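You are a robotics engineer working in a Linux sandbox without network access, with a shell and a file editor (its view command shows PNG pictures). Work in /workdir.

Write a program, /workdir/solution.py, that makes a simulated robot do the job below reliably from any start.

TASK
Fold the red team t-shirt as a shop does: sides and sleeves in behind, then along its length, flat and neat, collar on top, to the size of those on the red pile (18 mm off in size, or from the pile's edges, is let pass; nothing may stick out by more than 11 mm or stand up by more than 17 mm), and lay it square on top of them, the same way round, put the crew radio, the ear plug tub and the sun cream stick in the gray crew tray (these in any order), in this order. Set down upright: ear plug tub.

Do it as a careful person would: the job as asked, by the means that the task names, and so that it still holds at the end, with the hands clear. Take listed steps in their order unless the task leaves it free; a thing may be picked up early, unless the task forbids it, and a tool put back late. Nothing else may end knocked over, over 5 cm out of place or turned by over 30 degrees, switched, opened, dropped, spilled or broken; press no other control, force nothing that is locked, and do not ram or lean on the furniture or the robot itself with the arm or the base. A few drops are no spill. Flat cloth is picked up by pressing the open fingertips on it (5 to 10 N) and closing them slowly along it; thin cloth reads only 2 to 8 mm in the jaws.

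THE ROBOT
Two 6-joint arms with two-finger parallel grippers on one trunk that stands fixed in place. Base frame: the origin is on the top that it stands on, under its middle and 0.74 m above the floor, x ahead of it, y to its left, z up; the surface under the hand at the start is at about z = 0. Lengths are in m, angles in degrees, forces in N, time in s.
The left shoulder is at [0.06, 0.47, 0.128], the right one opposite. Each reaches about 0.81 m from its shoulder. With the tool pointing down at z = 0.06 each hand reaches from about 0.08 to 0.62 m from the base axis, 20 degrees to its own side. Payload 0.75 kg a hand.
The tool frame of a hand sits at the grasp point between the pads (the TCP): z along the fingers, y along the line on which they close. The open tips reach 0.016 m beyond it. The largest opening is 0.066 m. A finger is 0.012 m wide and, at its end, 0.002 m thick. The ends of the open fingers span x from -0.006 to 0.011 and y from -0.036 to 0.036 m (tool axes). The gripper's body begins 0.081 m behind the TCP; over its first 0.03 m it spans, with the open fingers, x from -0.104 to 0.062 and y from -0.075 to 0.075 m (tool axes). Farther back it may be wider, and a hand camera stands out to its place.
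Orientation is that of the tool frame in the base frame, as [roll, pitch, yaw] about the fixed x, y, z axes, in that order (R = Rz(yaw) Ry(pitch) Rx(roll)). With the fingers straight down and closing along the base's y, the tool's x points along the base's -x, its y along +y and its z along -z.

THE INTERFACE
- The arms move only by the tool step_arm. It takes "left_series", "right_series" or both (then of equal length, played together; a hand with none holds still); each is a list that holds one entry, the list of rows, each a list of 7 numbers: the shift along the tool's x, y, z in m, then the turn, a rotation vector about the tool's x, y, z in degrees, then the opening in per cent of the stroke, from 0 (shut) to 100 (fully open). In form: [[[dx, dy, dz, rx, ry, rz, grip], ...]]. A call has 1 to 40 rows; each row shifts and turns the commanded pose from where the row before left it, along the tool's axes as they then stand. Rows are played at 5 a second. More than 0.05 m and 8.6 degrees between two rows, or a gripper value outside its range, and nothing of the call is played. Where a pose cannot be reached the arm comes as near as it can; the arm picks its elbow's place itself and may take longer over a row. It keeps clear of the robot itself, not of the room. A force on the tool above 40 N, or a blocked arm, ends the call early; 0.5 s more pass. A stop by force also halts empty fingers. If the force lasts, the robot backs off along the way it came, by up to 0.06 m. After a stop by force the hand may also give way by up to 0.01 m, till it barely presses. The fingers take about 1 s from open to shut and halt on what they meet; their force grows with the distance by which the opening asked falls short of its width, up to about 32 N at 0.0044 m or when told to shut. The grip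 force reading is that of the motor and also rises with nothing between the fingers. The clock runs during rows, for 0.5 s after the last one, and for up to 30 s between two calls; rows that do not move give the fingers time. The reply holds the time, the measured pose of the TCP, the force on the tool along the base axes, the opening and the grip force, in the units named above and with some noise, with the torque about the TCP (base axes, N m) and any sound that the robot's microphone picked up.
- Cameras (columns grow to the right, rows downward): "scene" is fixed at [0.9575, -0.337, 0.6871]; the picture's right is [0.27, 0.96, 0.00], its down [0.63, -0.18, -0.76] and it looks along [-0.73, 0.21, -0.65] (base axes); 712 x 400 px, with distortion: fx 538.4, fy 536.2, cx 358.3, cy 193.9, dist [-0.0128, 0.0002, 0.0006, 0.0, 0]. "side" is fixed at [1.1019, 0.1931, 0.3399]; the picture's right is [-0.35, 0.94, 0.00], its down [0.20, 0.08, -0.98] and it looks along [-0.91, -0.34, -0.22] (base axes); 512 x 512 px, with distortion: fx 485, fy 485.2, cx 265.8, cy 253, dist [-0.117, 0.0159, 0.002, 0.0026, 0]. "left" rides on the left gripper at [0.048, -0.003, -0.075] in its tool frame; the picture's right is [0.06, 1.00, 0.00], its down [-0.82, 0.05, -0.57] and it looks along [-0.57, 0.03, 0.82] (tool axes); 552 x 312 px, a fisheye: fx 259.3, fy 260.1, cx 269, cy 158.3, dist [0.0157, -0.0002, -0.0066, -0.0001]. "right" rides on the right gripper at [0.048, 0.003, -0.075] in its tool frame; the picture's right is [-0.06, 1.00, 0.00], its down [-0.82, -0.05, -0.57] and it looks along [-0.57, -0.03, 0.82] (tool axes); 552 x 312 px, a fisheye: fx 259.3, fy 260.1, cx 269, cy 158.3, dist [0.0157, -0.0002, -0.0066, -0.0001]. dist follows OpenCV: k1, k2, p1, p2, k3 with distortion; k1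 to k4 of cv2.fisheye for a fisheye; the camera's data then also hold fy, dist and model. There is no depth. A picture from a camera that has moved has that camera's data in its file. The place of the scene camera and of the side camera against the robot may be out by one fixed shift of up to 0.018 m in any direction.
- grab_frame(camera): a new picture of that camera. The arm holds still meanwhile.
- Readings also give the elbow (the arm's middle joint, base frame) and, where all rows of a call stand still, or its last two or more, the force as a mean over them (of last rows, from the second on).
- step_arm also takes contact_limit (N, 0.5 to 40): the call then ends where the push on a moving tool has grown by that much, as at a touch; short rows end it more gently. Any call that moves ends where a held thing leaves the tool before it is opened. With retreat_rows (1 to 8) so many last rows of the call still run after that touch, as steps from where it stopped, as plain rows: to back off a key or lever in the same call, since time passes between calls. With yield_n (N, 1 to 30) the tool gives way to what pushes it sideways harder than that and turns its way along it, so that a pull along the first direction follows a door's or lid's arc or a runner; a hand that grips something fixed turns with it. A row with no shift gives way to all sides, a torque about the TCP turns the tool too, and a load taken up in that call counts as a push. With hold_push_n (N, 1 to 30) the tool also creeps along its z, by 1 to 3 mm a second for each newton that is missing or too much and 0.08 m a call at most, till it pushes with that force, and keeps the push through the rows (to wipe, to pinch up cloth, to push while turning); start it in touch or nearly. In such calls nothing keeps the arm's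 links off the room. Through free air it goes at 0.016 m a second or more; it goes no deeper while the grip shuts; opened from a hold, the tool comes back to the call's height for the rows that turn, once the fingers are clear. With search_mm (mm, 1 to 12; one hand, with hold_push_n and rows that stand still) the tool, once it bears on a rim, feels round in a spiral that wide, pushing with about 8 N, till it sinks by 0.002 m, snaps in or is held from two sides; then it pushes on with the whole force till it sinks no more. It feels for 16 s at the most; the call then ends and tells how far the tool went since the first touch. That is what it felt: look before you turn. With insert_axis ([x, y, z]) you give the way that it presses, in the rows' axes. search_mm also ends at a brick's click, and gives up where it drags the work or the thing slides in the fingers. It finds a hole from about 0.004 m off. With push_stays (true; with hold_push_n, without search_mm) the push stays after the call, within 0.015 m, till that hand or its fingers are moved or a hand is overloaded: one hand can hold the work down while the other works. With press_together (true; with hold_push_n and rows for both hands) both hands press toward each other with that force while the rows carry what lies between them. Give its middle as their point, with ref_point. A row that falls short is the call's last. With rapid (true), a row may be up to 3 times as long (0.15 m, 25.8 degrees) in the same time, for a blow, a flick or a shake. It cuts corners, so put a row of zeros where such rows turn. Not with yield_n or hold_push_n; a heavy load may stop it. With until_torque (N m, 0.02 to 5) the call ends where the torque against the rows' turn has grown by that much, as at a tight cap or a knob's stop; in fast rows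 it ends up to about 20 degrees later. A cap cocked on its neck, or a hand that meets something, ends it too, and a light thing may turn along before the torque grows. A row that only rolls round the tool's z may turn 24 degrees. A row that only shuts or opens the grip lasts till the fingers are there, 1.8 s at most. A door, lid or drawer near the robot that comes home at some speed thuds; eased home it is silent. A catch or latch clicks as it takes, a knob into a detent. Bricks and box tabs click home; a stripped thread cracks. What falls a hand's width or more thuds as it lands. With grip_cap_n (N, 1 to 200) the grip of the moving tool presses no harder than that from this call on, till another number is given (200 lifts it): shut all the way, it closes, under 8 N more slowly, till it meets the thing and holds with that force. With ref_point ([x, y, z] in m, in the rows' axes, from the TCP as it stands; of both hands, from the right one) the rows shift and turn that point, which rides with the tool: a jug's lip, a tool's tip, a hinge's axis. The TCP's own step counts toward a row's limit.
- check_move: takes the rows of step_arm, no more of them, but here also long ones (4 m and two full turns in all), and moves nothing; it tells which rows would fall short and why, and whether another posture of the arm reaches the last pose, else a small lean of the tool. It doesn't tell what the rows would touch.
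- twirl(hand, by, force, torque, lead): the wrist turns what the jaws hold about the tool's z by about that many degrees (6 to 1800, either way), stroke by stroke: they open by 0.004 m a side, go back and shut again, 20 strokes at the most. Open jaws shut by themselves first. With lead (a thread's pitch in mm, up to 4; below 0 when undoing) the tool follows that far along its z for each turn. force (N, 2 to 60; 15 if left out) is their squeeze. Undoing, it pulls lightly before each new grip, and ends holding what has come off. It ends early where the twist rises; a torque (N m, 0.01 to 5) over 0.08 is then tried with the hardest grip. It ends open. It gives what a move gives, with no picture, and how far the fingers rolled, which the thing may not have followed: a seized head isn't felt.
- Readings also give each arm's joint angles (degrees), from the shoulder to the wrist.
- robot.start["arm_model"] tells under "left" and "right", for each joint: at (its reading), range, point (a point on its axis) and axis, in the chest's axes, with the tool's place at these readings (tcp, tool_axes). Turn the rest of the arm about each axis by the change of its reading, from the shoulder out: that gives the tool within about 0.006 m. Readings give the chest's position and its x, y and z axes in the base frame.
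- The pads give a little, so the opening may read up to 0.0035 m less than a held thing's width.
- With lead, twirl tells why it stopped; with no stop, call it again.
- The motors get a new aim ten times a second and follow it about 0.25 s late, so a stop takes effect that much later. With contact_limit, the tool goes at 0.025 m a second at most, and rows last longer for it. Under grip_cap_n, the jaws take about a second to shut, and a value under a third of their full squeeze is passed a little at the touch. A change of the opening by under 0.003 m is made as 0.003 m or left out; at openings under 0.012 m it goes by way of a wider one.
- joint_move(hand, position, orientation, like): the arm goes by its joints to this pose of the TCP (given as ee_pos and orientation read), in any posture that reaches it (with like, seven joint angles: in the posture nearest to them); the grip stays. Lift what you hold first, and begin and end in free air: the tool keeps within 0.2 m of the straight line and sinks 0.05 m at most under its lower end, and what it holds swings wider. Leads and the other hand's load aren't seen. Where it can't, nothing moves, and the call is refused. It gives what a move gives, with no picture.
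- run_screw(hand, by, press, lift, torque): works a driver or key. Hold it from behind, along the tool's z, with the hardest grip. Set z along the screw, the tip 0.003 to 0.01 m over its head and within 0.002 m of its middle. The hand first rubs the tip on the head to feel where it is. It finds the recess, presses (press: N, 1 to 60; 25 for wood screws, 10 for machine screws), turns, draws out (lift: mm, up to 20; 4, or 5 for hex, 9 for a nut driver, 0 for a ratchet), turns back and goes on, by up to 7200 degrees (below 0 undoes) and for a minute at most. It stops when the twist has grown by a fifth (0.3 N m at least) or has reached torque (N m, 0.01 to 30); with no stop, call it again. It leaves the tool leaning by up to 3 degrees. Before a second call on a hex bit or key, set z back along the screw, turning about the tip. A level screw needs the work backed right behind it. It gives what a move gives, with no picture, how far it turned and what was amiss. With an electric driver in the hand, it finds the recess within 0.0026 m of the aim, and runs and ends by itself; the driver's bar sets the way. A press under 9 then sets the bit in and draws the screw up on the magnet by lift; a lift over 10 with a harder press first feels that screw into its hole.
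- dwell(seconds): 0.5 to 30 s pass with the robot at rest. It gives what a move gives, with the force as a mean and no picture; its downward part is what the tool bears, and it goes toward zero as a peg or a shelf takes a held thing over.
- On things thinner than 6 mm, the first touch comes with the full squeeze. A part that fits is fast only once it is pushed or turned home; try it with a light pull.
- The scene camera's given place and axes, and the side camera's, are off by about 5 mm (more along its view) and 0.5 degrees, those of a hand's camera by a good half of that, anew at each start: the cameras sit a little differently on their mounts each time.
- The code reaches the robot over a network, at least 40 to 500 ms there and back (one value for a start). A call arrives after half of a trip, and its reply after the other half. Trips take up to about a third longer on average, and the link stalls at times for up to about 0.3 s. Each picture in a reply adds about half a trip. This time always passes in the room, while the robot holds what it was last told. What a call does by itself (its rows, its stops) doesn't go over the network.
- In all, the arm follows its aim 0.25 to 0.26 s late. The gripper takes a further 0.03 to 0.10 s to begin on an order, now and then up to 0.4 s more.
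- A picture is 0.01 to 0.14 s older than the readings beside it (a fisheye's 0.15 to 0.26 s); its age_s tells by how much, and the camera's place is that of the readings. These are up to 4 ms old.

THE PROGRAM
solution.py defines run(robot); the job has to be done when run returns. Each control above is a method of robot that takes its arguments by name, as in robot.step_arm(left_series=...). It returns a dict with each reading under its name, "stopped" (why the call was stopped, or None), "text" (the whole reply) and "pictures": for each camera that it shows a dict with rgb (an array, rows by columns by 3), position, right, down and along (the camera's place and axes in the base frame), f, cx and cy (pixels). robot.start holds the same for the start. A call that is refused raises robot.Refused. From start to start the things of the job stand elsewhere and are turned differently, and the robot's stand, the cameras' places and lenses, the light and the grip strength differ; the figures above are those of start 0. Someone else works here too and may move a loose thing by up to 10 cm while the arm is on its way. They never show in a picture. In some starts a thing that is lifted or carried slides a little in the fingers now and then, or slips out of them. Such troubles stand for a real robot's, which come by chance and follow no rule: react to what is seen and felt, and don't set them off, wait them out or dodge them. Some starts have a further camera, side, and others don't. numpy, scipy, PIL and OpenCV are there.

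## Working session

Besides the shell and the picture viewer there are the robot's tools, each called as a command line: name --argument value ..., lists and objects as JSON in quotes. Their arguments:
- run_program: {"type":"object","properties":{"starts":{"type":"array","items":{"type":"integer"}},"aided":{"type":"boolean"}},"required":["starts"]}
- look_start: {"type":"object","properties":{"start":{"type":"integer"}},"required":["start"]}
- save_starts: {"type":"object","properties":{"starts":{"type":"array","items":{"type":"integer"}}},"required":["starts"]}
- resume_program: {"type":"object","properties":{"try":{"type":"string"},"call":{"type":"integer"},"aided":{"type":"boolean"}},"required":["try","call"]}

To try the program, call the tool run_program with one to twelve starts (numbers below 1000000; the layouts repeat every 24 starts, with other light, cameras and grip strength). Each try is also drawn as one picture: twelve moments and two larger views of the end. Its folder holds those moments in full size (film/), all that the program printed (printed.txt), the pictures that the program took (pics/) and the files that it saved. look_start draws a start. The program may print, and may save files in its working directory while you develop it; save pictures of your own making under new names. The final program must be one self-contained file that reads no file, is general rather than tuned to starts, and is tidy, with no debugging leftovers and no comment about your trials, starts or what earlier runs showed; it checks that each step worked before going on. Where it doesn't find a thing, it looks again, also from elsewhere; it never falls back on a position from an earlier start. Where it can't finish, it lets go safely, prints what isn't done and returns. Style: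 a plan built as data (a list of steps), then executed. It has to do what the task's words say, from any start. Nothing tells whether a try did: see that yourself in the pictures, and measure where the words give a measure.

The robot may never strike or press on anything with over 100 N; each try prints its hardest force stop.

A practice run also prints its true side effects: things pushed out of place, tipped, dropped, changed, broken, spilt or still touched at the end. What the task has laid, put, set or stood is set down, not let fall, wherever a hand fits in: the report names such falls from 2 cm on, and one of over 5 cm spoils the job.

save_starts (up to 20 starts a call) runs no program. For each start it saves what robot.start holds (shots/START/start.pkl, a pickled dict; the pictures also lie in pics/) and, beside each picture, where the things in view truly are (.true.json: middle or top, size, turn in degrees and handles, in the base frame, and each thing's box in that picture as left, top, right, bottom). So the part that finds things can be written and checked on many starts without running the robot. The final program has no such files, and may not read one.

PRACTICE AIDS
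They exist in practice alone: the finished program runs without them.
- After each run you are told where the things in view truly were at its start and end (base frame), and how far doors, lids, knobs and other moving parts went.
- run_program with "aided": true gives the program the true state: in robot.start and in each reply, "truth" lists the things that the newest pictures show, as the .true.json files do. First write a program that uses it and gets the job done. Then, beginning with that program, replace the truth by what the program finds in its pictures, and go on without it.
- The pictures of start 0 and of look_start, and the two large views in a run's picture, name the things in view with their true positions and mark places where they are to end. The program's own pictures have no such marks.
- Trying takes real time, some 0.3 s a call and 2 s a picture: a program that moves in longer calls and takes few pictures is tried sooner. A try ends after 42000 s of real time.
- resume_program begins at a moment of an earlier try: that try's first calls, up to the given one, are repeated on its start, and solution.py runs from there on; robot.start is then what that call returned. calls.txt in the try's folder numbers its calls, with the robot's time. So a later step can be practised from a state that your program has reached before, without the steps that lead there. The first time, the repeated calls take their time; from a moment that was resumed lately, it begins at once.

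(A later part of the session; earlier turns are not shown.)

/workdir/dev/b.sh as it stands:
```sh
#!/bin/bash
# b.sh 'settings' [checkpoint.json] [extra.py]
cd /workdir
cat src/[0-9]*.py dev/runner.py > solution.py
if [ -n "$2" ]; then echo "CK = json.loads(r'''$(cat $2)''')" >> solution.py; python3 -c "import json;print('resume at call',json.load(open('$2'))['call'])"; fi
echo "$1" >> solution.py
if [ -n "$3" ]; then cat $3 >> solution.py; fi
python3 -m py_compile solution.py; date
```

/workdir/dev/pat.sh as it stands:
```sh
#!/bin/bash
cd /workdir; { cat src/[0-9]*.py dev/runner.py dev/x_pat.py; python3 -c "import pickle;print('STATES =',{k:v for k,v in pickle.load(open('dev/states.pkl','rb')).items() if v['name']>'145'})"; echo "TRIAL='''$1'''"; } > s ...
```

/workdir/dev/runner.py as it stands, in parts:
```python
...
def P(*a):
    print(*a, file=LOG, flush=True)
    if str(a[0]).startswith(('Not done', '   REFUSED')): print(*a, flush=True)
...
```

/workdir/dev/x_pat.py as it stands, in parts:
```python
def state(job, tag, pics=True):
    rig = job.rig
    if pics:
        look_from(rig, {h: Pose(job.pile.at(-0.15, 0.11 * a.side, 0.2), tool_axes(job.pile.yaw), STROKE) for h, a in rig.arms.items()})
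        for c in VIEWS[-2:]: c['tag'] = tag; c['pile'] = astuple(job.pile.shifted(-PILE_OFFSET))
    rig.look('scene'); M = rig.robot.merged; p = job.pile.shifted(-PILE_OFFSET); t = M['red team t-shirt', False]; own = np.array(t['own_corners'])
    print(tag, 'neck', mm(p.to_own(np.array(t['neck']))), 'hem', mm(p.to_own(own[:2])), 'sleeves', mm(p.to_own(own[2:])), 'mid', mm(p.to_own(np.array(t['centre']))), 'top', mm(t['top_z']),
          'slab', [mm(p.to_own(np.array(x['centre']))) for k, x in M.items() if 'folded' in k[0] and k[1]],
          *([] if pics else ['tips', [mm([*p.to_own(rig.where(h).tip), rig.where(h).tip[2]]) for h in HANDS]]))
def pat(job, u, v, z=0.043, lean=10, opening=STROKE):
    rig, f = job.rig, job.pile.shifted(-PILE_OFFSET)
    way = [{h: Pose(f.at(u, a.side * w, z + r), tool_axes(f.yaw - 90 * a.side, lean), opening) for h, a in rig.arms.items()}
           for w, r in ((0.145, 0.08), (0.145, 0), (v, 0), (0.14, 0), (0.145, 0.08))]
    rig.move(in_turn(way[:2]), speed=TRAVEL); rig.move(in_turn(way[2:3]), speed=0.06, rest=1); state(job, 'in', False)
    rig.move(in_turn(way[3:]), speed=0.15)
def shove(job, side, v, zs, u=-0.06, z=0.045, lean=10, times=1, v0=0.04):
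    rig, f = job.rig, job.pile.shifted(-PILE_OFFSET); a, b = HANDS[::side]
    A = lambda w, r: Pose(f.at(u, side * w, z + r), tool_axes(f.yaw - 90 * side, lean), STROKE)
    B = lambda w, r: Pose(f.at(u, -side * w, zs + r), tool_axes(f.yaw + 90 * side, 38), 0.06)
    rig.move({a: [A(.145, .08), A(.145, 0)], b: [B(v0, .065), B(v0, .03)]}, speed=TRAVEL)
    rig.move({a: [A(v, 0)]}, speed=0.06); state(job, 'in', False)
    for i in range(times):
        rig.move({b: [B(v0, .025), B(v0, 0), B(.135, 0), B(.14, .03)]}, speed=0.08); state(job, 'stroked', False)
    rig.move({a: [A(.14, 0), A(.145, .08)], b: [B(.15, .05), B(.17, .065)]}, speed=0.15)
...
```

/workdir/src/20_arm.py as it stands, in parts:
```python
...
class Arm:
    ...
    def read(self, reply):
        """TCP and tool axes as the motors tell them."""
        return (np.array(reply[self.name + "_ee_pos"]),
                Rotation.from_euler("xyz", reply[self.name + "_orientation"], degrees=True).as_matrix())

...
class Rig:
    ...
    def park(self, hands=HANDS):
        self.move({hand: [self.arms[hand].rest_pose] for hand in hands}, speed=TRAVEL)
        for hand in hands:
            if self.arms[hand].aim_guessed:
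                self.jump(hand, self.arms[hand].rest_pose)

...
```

View /workdir/view/a.png

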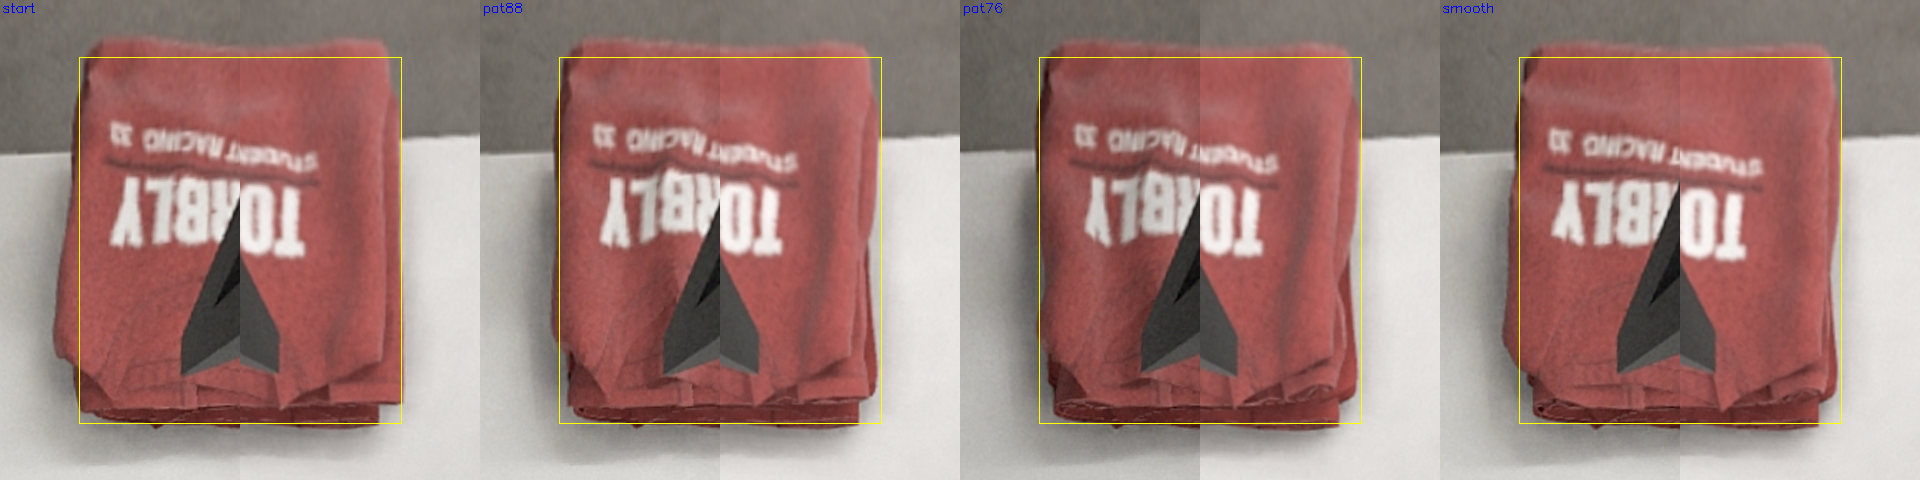

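```bash
cd /workdir && python3 - <<'E'
s=open('dev/x_pat.py').read()
s=s[:s.index("def shove(")]+'''
_smooth = smooth_shirt
def trial(job):
    try: _smooth(job)
    except Failed as e: print('check', e)
    state(job, 'smooth'); pat(job, -.07, .094, .045); pat(job, -.038, .094, .045); state(job, 'pat')
    job.rig.park()
    try: _smooth(job)
    except Failed as e: print('check', e)
    state(job, 'again'); job.rig.park()
PLAN = [s._replace(action=trial) if s.name == 'smooth' else s for s in PLAN]
'''
s=s.replace("print(tag,","P('STATE', tag,")
open('dev/x_pat2.py','w').write(s)
E
dev/b.sh "STOP='smooth'; SIDES=(); SNAP=False" "" dev/x_pat2.py
```

```text
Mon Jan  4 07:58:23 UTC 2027
```

run_program --starts '[630,639,645,609,611,641,646,607,577,585,623,634]' --aided true

```text
start 630: the program ran to its end; ended at 324 s after 181 calls; force stops 0; side effects: te pile was pushed out of place; picture: runs/154_start630/film.png
truly, at the start (base frame, m): red team t-shirt middle [0.321, 0.05, 0.002], its own corners (two of the hem, then the upper outer ends) [[0.581, -0.132, 0.002], [0.581, 0.232, 0.003], [0.194, 0.324, 0.003], [0.194, -0.224, 0.003]], the middle of its top edge [0.097, 0.05, 0.002], 100% lying open; crew radio middle [0.505, -0.224, 0.015], turned 74.0 degrees; gray crew tray top [0.335, -0.35, 0.004], turned 90.0 degrees; ear plug tub middle [0.508, -0.324, 0.023], turned 78.0 degrees; sun cream stick middle [0.516, -0.421, 0.035], turned 109.0 degrees; folded team t-shirt middle [0.322, 0.493, 0.031], turned 117.0 degrees; folded team t-shirt middle [0.325, 0.491, 0.01], turned 115.0 degrees; gray crew tray middle [0.335, -0.35, 0.015], turned 90.0 degrees
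truly, at the end (base frame, m): red team t-shirt middle [0.475, 0.02, 0.052], its own corners (two of the hem, then the upper outer ends) [[0.341, -0.027, 0.042], [0.346, 0.052, 0.045], [0.433, -0.029, 0.056], [0.449, 0.081, 0.051]], the middle of its top edge [0.368, 0.018, 0.048], 28% lying open; crew radio middle [0.505, -0.224, 0.015], turned 74.0 degrees; gray crew tray top [0.335, -0.35, 0.004], turned 90.0 degrees; ear plug tub middle [0.508, -0.324, 0.023], turned 78.0 degrees; sun cream stick middle [0.516, -0.421, 0.035], turned 109.0 degrees; gray crew tray middle [0.335, -0.35, 0.015], turned 90.0 degrees

start 639: the program ran to its end; ended at 368 s after 184 calls; force stops 0; side effects: te pile was pushed out of place; picture: runs/154_start639/film.png
truly, at the start (base frame, m): red team t-shirt middle [0.371, 0.05, 0.002], its own corners (two of the hem, then the upper outer ends) [[0.631, -0.132, 0.002], [0.631, 0.232, 0.003], [0.244, 0.324, 0.003], [0.244, -0.224, 0.003]], the middle of its top edge [0.147, 0.05, 0.002], 100% lying open; crew radio middle [0.566, -0.198, 0.015], turned 71.0 degrees; gray crew tray top [0.385, -0.35, 0.004], turned 90.0 degrees; ear plug tub middle [0.586, -0.372, 0.023], turned 115.0 degrees; sun cream stick middle [0.516, -0.395, 0.035], turned 90.0 degrees; gray crew tray middle [0.385, -0.35, 0.015], turned 90.0 degrees
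truly, at the end (base frame, m): red team t-shirt middle [0.471, 0.027, 0.053], its own corners (two of the hem, then the upper outer ends) [[0.341, 0.001, 0.051], [0.357, 0.044, 0.053], [0.42, -0.03, 0.055], [0.448, 0.065, 0.05]], the middle of its top edge [0.357, 0.026, 0.053], 26% lying open; crew radio middle [0.566, -0.198, 0.015], turned 71.0 degrees; gray crew tray top [0.385, -0.35, 0.004], turned 90.0 degrees; ear plug tub middle [0.586, -0.372, 0.023], turned 115.0 degrees; sun cream stick middle [0.516, -0.395, 0.035], turned 90.0 degrees; gray crew tray middle [0.385, -0.35, 0.015], turned 90.0 degrees

start 645: the program ran to its end; ended at 306 s after 181 calls; force stops 0; side effects: te pile was pushed out of place; picture: runs/154_start645/film.png
truly, at the start (base frame, m): red team t-shirt middle [0.321, 0.05, 0.002], its own corners (two of the hem, then the upper outer ends) [[0.581, -0.132, 0.002], [0.581, 0.232, 0.003], [0.194, 0.324, 0.003], [0.194, -0.224, 0.003]], the middle of its top edge [0.097, 0.05, 0.002], 100% lying open; crew radio middle [0.514, -0.242, 0.015], turned 125.0 degrees; gray crew tray top [0.335, -0.35, 0.004], turned 90.0 degrees; ear plug tub middle [0.507, -0.368, 0.023], turned 59.0 degrees; sun cream stick middle [0.541, -0.437, 0.035], turned 115.0 degrees; folded team t-shirt middle [0.412, 0.478, 0.031], turned 103.0 degrees; folded team t-shirt middle [0.413, 0.468, 0.01], turned 100.0 degrees; gray crew tray middle [0.335, -0.35, 0.015], turned 90.0 degrees
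truly, at the end (base frame, m): red team t-shirt middle [0.482, 0.024, 0.052], its own corners (two of the hem, then the upper outer ends) [[0.349, -0.013, 0.049], [0.36, 0.067, 0.052], [0.425, -0.021, 0.055], [0.451, 0.07, 0.051]], the middle of its top edge [0.371, 0.049, 0.05], 28% lying open; crew radio middle [0.514, -0.242, 0.015], turned 125.0 degrees; gray crew tray top [0.335, -0.35, 0.004], turned 90.0 degrees; ear plug tub middle [0.507, -0.368, 0.023], turned 59.0 degrees; sun cream stick middle [0.541, -0.437, 0.035], turned 115.0 degrees; gray crew tray middle [0.335, -0.35, 0.015], turned 90.0 degrees

start 609: the program ran to its end; ended at 327 s after 189 calls; force stops 0; side effects: te pile was pushed out of place; picture: runs/154_start609/film.png
truly, at the start (base frame, m): red team t-shirt middle [0.371, 0.1, 0.002], its own corners (two of the hem, then the upper outer ends) [[0.631, -0.082, 0.002], [0.631, 0.282, 0.003], [0.244, 0.374, 0.003], [0.244, -0.174, 0.003]], the middle of its top edge [0.147, 0.1, 0.002], 100% lying open; crew radio middle [0.572, -0.193, 0.015], turned 92.0 degrees; gray crew tray top [0.385, -0.3, 0.004], turned 90.0 degrees; ear plug tub middle [0.528, -0.337, 0.023], turned 80.0 degrees; sun cream stick middle [0.548, -0.406, 0.035], turned 70.0 degrees; gray crew tray middle [0.385, -0.3, 0.015], turned 90.0 degrees
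truly, at the end (base frame, m): red team t-shirt middle [0.499, 0.039, 0.052], its own corners (two of the hem, then the upper outer ends) [[0.376, -0.011, 0.052], [0.364, 0.069, 0.05], [0.466, -0.025, 0.055], [0.461, 0.099, 0.05]], the middle of its top edge [0.391, 0.023, 0.048], 27% lying open; crew radio middle [0.572, -0.193, 0.015], turned 92.0 degrees; gray crew tray top [0.385, -0.3, 0.004], turned 90.0 degrees; ear plug tub middle [0.528, -0.337, 0.023], turned 80.0 degrees; sun cream stick middle [0.548, -0.406, 0.035], turned 70.0 degrees; gray crew tray middle [0.385, -0.3, 0.015], turned 90.0 degrees

start 611: the program ran to its end; ended at 349 s after 181 calls; force stops 0; side effects: te pile was pushed out of place; picture: runs/154_start611/film.png
truly, at the start (base frame, m): red team t-shirt middle [0.321, 0.1, 0.002], its own corners (two of the hem, then the upper outer ends) [[0.581, -0.082, 0.002], [0.581, 0.282, 0.003], [0.194, 0.374, 0.003], [0.194, -0.174, 0.003]], the middle of its top edge [0.097, 0.1, 0.002], 100% lying open; crew radio middle [0.523, -0.219, 0.015], turned 91.0 degrees; gray crew tray top [0.335, -0.3, 0.004], turned 90.0 degrees; ear plug tub middle [0.53, -0.288, 0.023], turned 92.0 degrees; sun cream stick middle [0.504, -0.351, 0.035], turned 94.0 degrees; gray crew tray middle [0.335, -0.3, 0.015], turned 90.0 degrees
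truly, at the end (base frame, m): red team t-shirt middle [0.499, 0.041, 0.051], its own corners (two of the hem, then the upper outer ends) [[0.363, -0.014, 0.046], [0.368, 0.069, 0.053], [0.454, -0.017, 0.055], [0.472, 0.1, 0.051]], the middle of its top edge [0.391, 0.05, 0.048], 28% lying open; crew radio middle [0.523, -0.219, 0.015], turned 91.0 degrees; gray crew tray top [0.335, -0.3, 0.004], turned 90.0 degrees; ear plug tub middle [0.53, -0.288, 0.023], turned 92.0 degrees; sun cream stick middle [0.504, -0.351, 0.035], turned 94.0 degrees; gray crew tray middle [0.335, -0.3, 0.015], turned 90.0 degrees

start 641: the program ran to its end; ended at 316 s after 189 calls; force stops 0; side effects: te pile was pushed out of place; picture: runs/154_start641/film.png
truly, at the start (base frame, m): red team t-shirt middle [0.321, 0.05, 0.002], its own corners (two of the hem, then the upper outer ends) [[0.581, -0.132, 0.002], [0.581, 0.232, 0.003], [0.194, 0.324, 0.003], [0.194, -0.224, 0.003]], the middle of its top edge [0.097, 0.05, 0.002], 100% lying open; crew radio middle [0.422, -0.208, 0.015], turned 80.0 degrees; gray crew tray top [0.335, -0.35, 0.004], turned 90.0 degrees; ear plug tub middle [0.53, -0.242, 0.023], turned 66.0 degrees; sun cream stick middle [0.476, -0.404, 0.035], turned 100.0 degrees; folded team t-shirt middle [0.35, 0.502, 0.031], turned 109.0 degrees; folded team t-shirt middle [0.352, 0.493, 0.01], turned 106.0 degrees; gray crew tray middle [0.335, -0.35, 0.015], turned 90.0 degrees
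truly, at the end (base frame, m): red team t-shirt middle [0.504, 0.031, 0.052], its own corners (two of the hem, then the upper outer ends) [[0.378, -0.038, 0.052], [0.375, 0.057, 0.053], [0.468, -0.03, 0.054], [0.465, 0.08, 0.051]], the middle of its top edge [0.393, 0.027, 0.048], 28% lying open; crew radio middle [0.422, -0.208, 0.015], turned 80.0 degrees; gray crew tray top [0.335, -0.35, 0.004], turned 90.0 degrees; ear plug tub middle [0.53, -0.242, 0.023], turned 66.0 degrees; sun cream stick middle [0.476, -0.404, 0.035], turned 100.0 degrees; gray crew tray middle [0.335, -0.35, 0.015], turned 90.0 degrees

start 646: the program ran to its end; ended at 370 s after 184 calls; force stops 0; side effects: te pile was pushed out of place; picture: runs/154_start646/film.png
truly, at the start (base frame, m): red team t-shirt middle [0.371, 0.05, 0.002], its own corners (two of the hem, then the upper outer ends) [[0.631, -0.132, 0.002], [0.631, 0.232, 0.003], [0.244, 0.324, 0.003], [0.244, -0.224, 0.003]], the middle of its top edge [0.147, 0.05, 0.002], 100% lying open; crew radio middle [0.521, -0.218, 0.015], turned 91.0 degrees; gray crew tray top [0.385, -0.35, 0.004], turned 90.0 degrees; ear plug tub middle [0.531, -0.315, 0.023], turned 84.0 degrees; sun cream stick middle [0.542, -0.429, 0.035], turned 81.0 degrees; folded team t-shirt middle [0.382, 0.471, 0.031], turned 103.0 degrees; folded team t-shirt middle [0.383, 0.462, 0.01], turned 100.0 degrees; gray crew tray middle [0.385, -0.35, 0.015], turned 90.0 degrees
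truly, at the end (base frame, m): red team t-shirt middle [0.479, 0.029, 0.053], its own corners (two of the hem, then the upper outer ends) [[0.359, -0.011, 0.051], [0.354, 0.059, 0.051], [0.439, -0.035, 0.055], [0.447, 0.084, 0.051]], the middle of its top edge [0.364, 0.025, 0.05], 27% lying open; crew radio middle [0.521, -0.218, 0.015], turned 91.0 degrees; gray crew tray top [0.385, -0.35, 0.004], turned 90.0 degrees; ear plug tub middle [0.531, -0.315, 0.023], turned 84.0 degrees; sun cream stick middle [0.542, -0.429, 0.035], turned 81.0 degrees; gray crew tray middle [0.385, -0.35, 0.015], turned 90.0 degrees

start 607: the program ran to its end; ended at 300 s after 184 calls; force stops 0; side effects: te pile was pushed out of place; picture: runs/154_start607/film.png
truly, at the start (base frame, m): red team t-shirt middle [0.371, 0.05, 0.002], its own corners (two of the hem, then the upper outer ends) [[0.631, -0.132, 0.002], [0.631, 0.232, 0.003], [0.244, 0.324, 0.003], [0.244, -0.224, 0.003]], the middle of its top edge [0.147, 0.05, 0.002], 100% lying open; crew radio middle [0.572, -0.248, 0.015], turned 88.0 degrees; gray crew tray top [0.385, -0.35, 0.004], turned 90.0 degrees; ear plug tub middle [0.521, -0.332, 0.023], turned 91.0 degrees; sun cream stick middle [0.578, -0.406, 0.035], turned 102.0 degrees; folded team t-shirt middle [0.373, 0.471, 0.031], turned 110.0 degrees; folded team t-shirt middle [0.375, 0.464, 0.01], turned 108.0 degrees; gray crew tray middle [0.385, -0.35, 0.015], turned 90.0 degrees
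truly, at the end (base frame, m): red team t-shirt middle [0.508, 0.025, 0.053], its own corners (two of the hem, then the upper outer ends) [[0.386, -0.016, 0.052], [0.375, 0.057, 0.051], [0.473, -0.025, 0.055], [0.479, 0.091, 0.051]], the middle of its top edge [0.395, 0.019, 0.048], 26% lying open; crew radio middle [0.572, -0.248, 0.015], turned 88.0 degrees; gray crew tray top [0.385, -0.35, 0.004], turned 90.0 degrees; ear plug tub middle [0.521, -0.332, 0.023], turned 91.0 degrees; sun cream stick middle [0.578, -0.406, 0.035], turned 102.0 degrees; gray crew tray middle [0.385, -0.35, 0.015], turned 90.0 degrees

start 577: the program ran to its end; ended at 309 s after 181 calls; force stops 0; side effects: te pile was pushed out of place; picture: runs/154_start577/film.png
truly, at the start (base frame, m): red team t-shirt middle [0.321, 0.05, 0.002], its own corners (two of the hem, then the upper outer ends) [[0.581, -0.132, 0.002], [0.581, 0.232, 0.003], [0.194, 0.324, 0.003], [0.194, -0.224, 0.003]], the middle of its top edge [0.097, 0.05, 0.002], 100% lying open; crew radio middle [0.417, -0.208, 0.015], turned 77.0 degrees; gray crew tray top [0.335, -0.35, 0.004], turned 90.0 degrees; ear plug tub middle [0.501, -0.335, 0.023], turned 73.0 degrees; sun cream stick middle [0.539, -0.415, 0.035], turned 76.0 degrees; folded team t-shirt middle [0.359, 0.49, 0.031], turned 91.0 degrees; folded team t-shirt middle [0.362, 0.486, 0.01], turned 89.0 degrees; gray crew tray middle [0.335, -0.35, 0.015], turned 90.0 degrees
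truly, at the end (base frame, m): red team t-shirt middle [0.492, 0.034, 0.052], its own corners (two of the hem, then the upper outer ends) [[0.367, 0.017, 0.055], [0.367, 0.058, 0.054], [0.442, -0.024, 0.055], [0.461, 0.094, 0.051]], the middle of its top edge [0.38, 0.044, 0.053], 27% lying open; crew radio middle [0.417, -0.208, 0.015], turned 77.0 degrees; gray crew tray top [0.335, -0.35, 0.004], turned 90.0 degrees; ear plug tub middle [0.501, -0.335, 0.023], turned 73.0 degrees; sun cream stick middle [0.539, -0.415, 0.035], turned 76.0 degrees; gray crew tray middle [0.335, -0.35, 0.015], turned 90.0 degrees

start 585: the program ran to its end; ended at 322 s after 184 calls; force stops 0; side effects: te pile was pushed out of place; picture: runs/154_start585/film.png
truly, at the start (base frame, m): red team t-shirt middle [0.371, 0.1, 0.002], its own corners (two of the hem, then the upper outer ends) [[0.631, -0.082, 0.002], [0.631, 0.282, 0.003], [0.244, 0.374, 0.003], [0.244, -0.174, 0.003]], the middle of its top edge [0.147, 0.1, 0.002], 100% lying open; crew radio middle [0.572, -0.193, 0.015], turned 92.0 degrees; gray crew tray top [0.385, -0.3, 0.004], turned 90.0 degrees; ear plug tub middle [0.528, -0.337, 0.023], turned 80.0 degrees; sun cream stick middle [0.548, -0.406, 0.035], turned 70.0 degrees; gray crew tray middle [0.385, -0.3, 0.015], turned 90.0 degrees
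truly, at the end (base frame, m): red team t-shirt middle [0.486, 0.04, 0.051], its own corners (two of the hem, then the upper outer ends) [[0.361, 0.003, 0.053], [0.365, 0.062, 0.052], [0.441, -0.019, 0.055], [0.453, 0.096, 0.052]], the middle of its top edge [0.372, 0.045, 0.05], 27% lying open; crew radio middle [0.572, -0.193, 0.015], turned 92.0 degrees; gray crew tray top [0.385, -0.3, 0.004], turned 90.0 degrees; ear plug tub middle [0.528, -0.337, 0.023], turned 80.0 degrees; sun cream stick middle [0.548, -0.406, 0.035], turned 70.0 degrees; gray crew tray middle [0.385, -0.3, 0.015], turned 90.0 degrees

start 623: the program ran to its end; ended at 356 s after 190 calls; force stops 0; side effects: te pile was pushed out of place; picture: runs/154_start623/film.png
truly, at the start (base frame, m): red team t-shirt middle [0.371, 0.1, 0.002], its own corners (two of the hem, then the upper outer ends) [[0.631, -0.082, 0.002], [0.631, 0.282, 0.003], [0.244, 0.374, 0.003], [0.244, -0.174, 0.003]], the middle of its top edge [0.147, 0.1, 0.002], 100% lying open; crew radio middle [0.563, -0.211, 0.015], turned 76.0 degrees; gray crew tray top [0.385, -0.3, 0.004], turned 90.0 degrees; ear plug tub middle [0.532, -0.333, 0.023], turned 113.0 degrees; sun cream stick middle [0.547, -0.407, 0.035], turned 64.0 degrees; gray crew tray middle [0.385, -0.3, 0.015], turned 90.0 degrees
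truly, at the end (base frame, m): red team t-shirt middle [0.49, 0.047, 0.051], its own corners (two of the hem, then the upper outer ends) [[0.359, -0.001, 0.051], [0.364, 0.081, 0.053], [0.446, -0.019, 0.055], [0.459, 0.108, 0.051]], the middle of its top edge [0.379, 0.059, 0.049], 27% lying open; crew radio middle [0.563, -0.211, 0.015], turned 76.0 degrees; gray crew tray top [0.385, -0.3, 0.004], turned 90.0 degrees; ear plug tub middle [0.532, -0.333, 0.023], turned 113.0 degrees; sun cream stick middle [0.547, -0.407, 0.035], turned 64.0 degrees; gray crew tray middle [0.385, -0.3, 0.015], turned 90.0 degrees

start 634: the program ran to its end; ended at 385 s after 181 calls; force stops 0; side effects: te pile was pushed out of place; picture: runs/154_start634/film.png
truly, at the start (base frame, m): red team t-shirt middle [0.321, 0.05, 0.002], its own corners (two of the hem, then the upper outer ends) [[0.581, -0.132, 0.002], [0.581, 0.232, 0.003], [0.194, 0.324, 0.003], [0.194, -0.224, 0.003]], the middle of its top edge [0.097, 0.05, 0.002], 100% lying open; crew radio middle [0.517, -0.218, 0.015], turned 97.0 degrees; gray crew tray top [0.335, -0.35, 0.004], turned 90.0 degrees; ear plug tub middle [0.475, -0.324, 0.023], turned 108.0 degrees; sun cream stick middle [0.548, -0.419, 0.035], turned 105.0 degrees; folded team t-shirt middle [0.397, 0.475, 0.031], turned 108.0 degrees; folded team t-shirt middle [0.399, 0.465, 0.01], turned 105.0 degrees; gray crew tray middle [0.335, -0.35, 0.015], turned 90.0 degrees
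truly, at the end (base frame, m): red team t-shirt middle [0.495, 0.032, 0.051], its own corners (two of the hem, then the upper outer ends) [[0.367, -0.018, 0.05], [0.373, 0.066, 0.053], [0.455, -0.031, 0.056], [0.461, 0.089, 0.051]], the middle of its top edge [0.378, 0.036, 0.049], 27% lying open; crew radio middle [0.517, -0.218, 0.015], turned 97.0 degrees; gray crew tray top [0.335, -0.35, 0.004], turned 90.0 degrees; ear plug tub middle [0.475, -0.324, 0.023], turned 108.0 degrees; sun cream stick middle [0.548, -0.419, 0.035], turned 105.0 degrees; gray crew tray middle [0.335, -0.35, 0.015], turned 90.0 degrees
```

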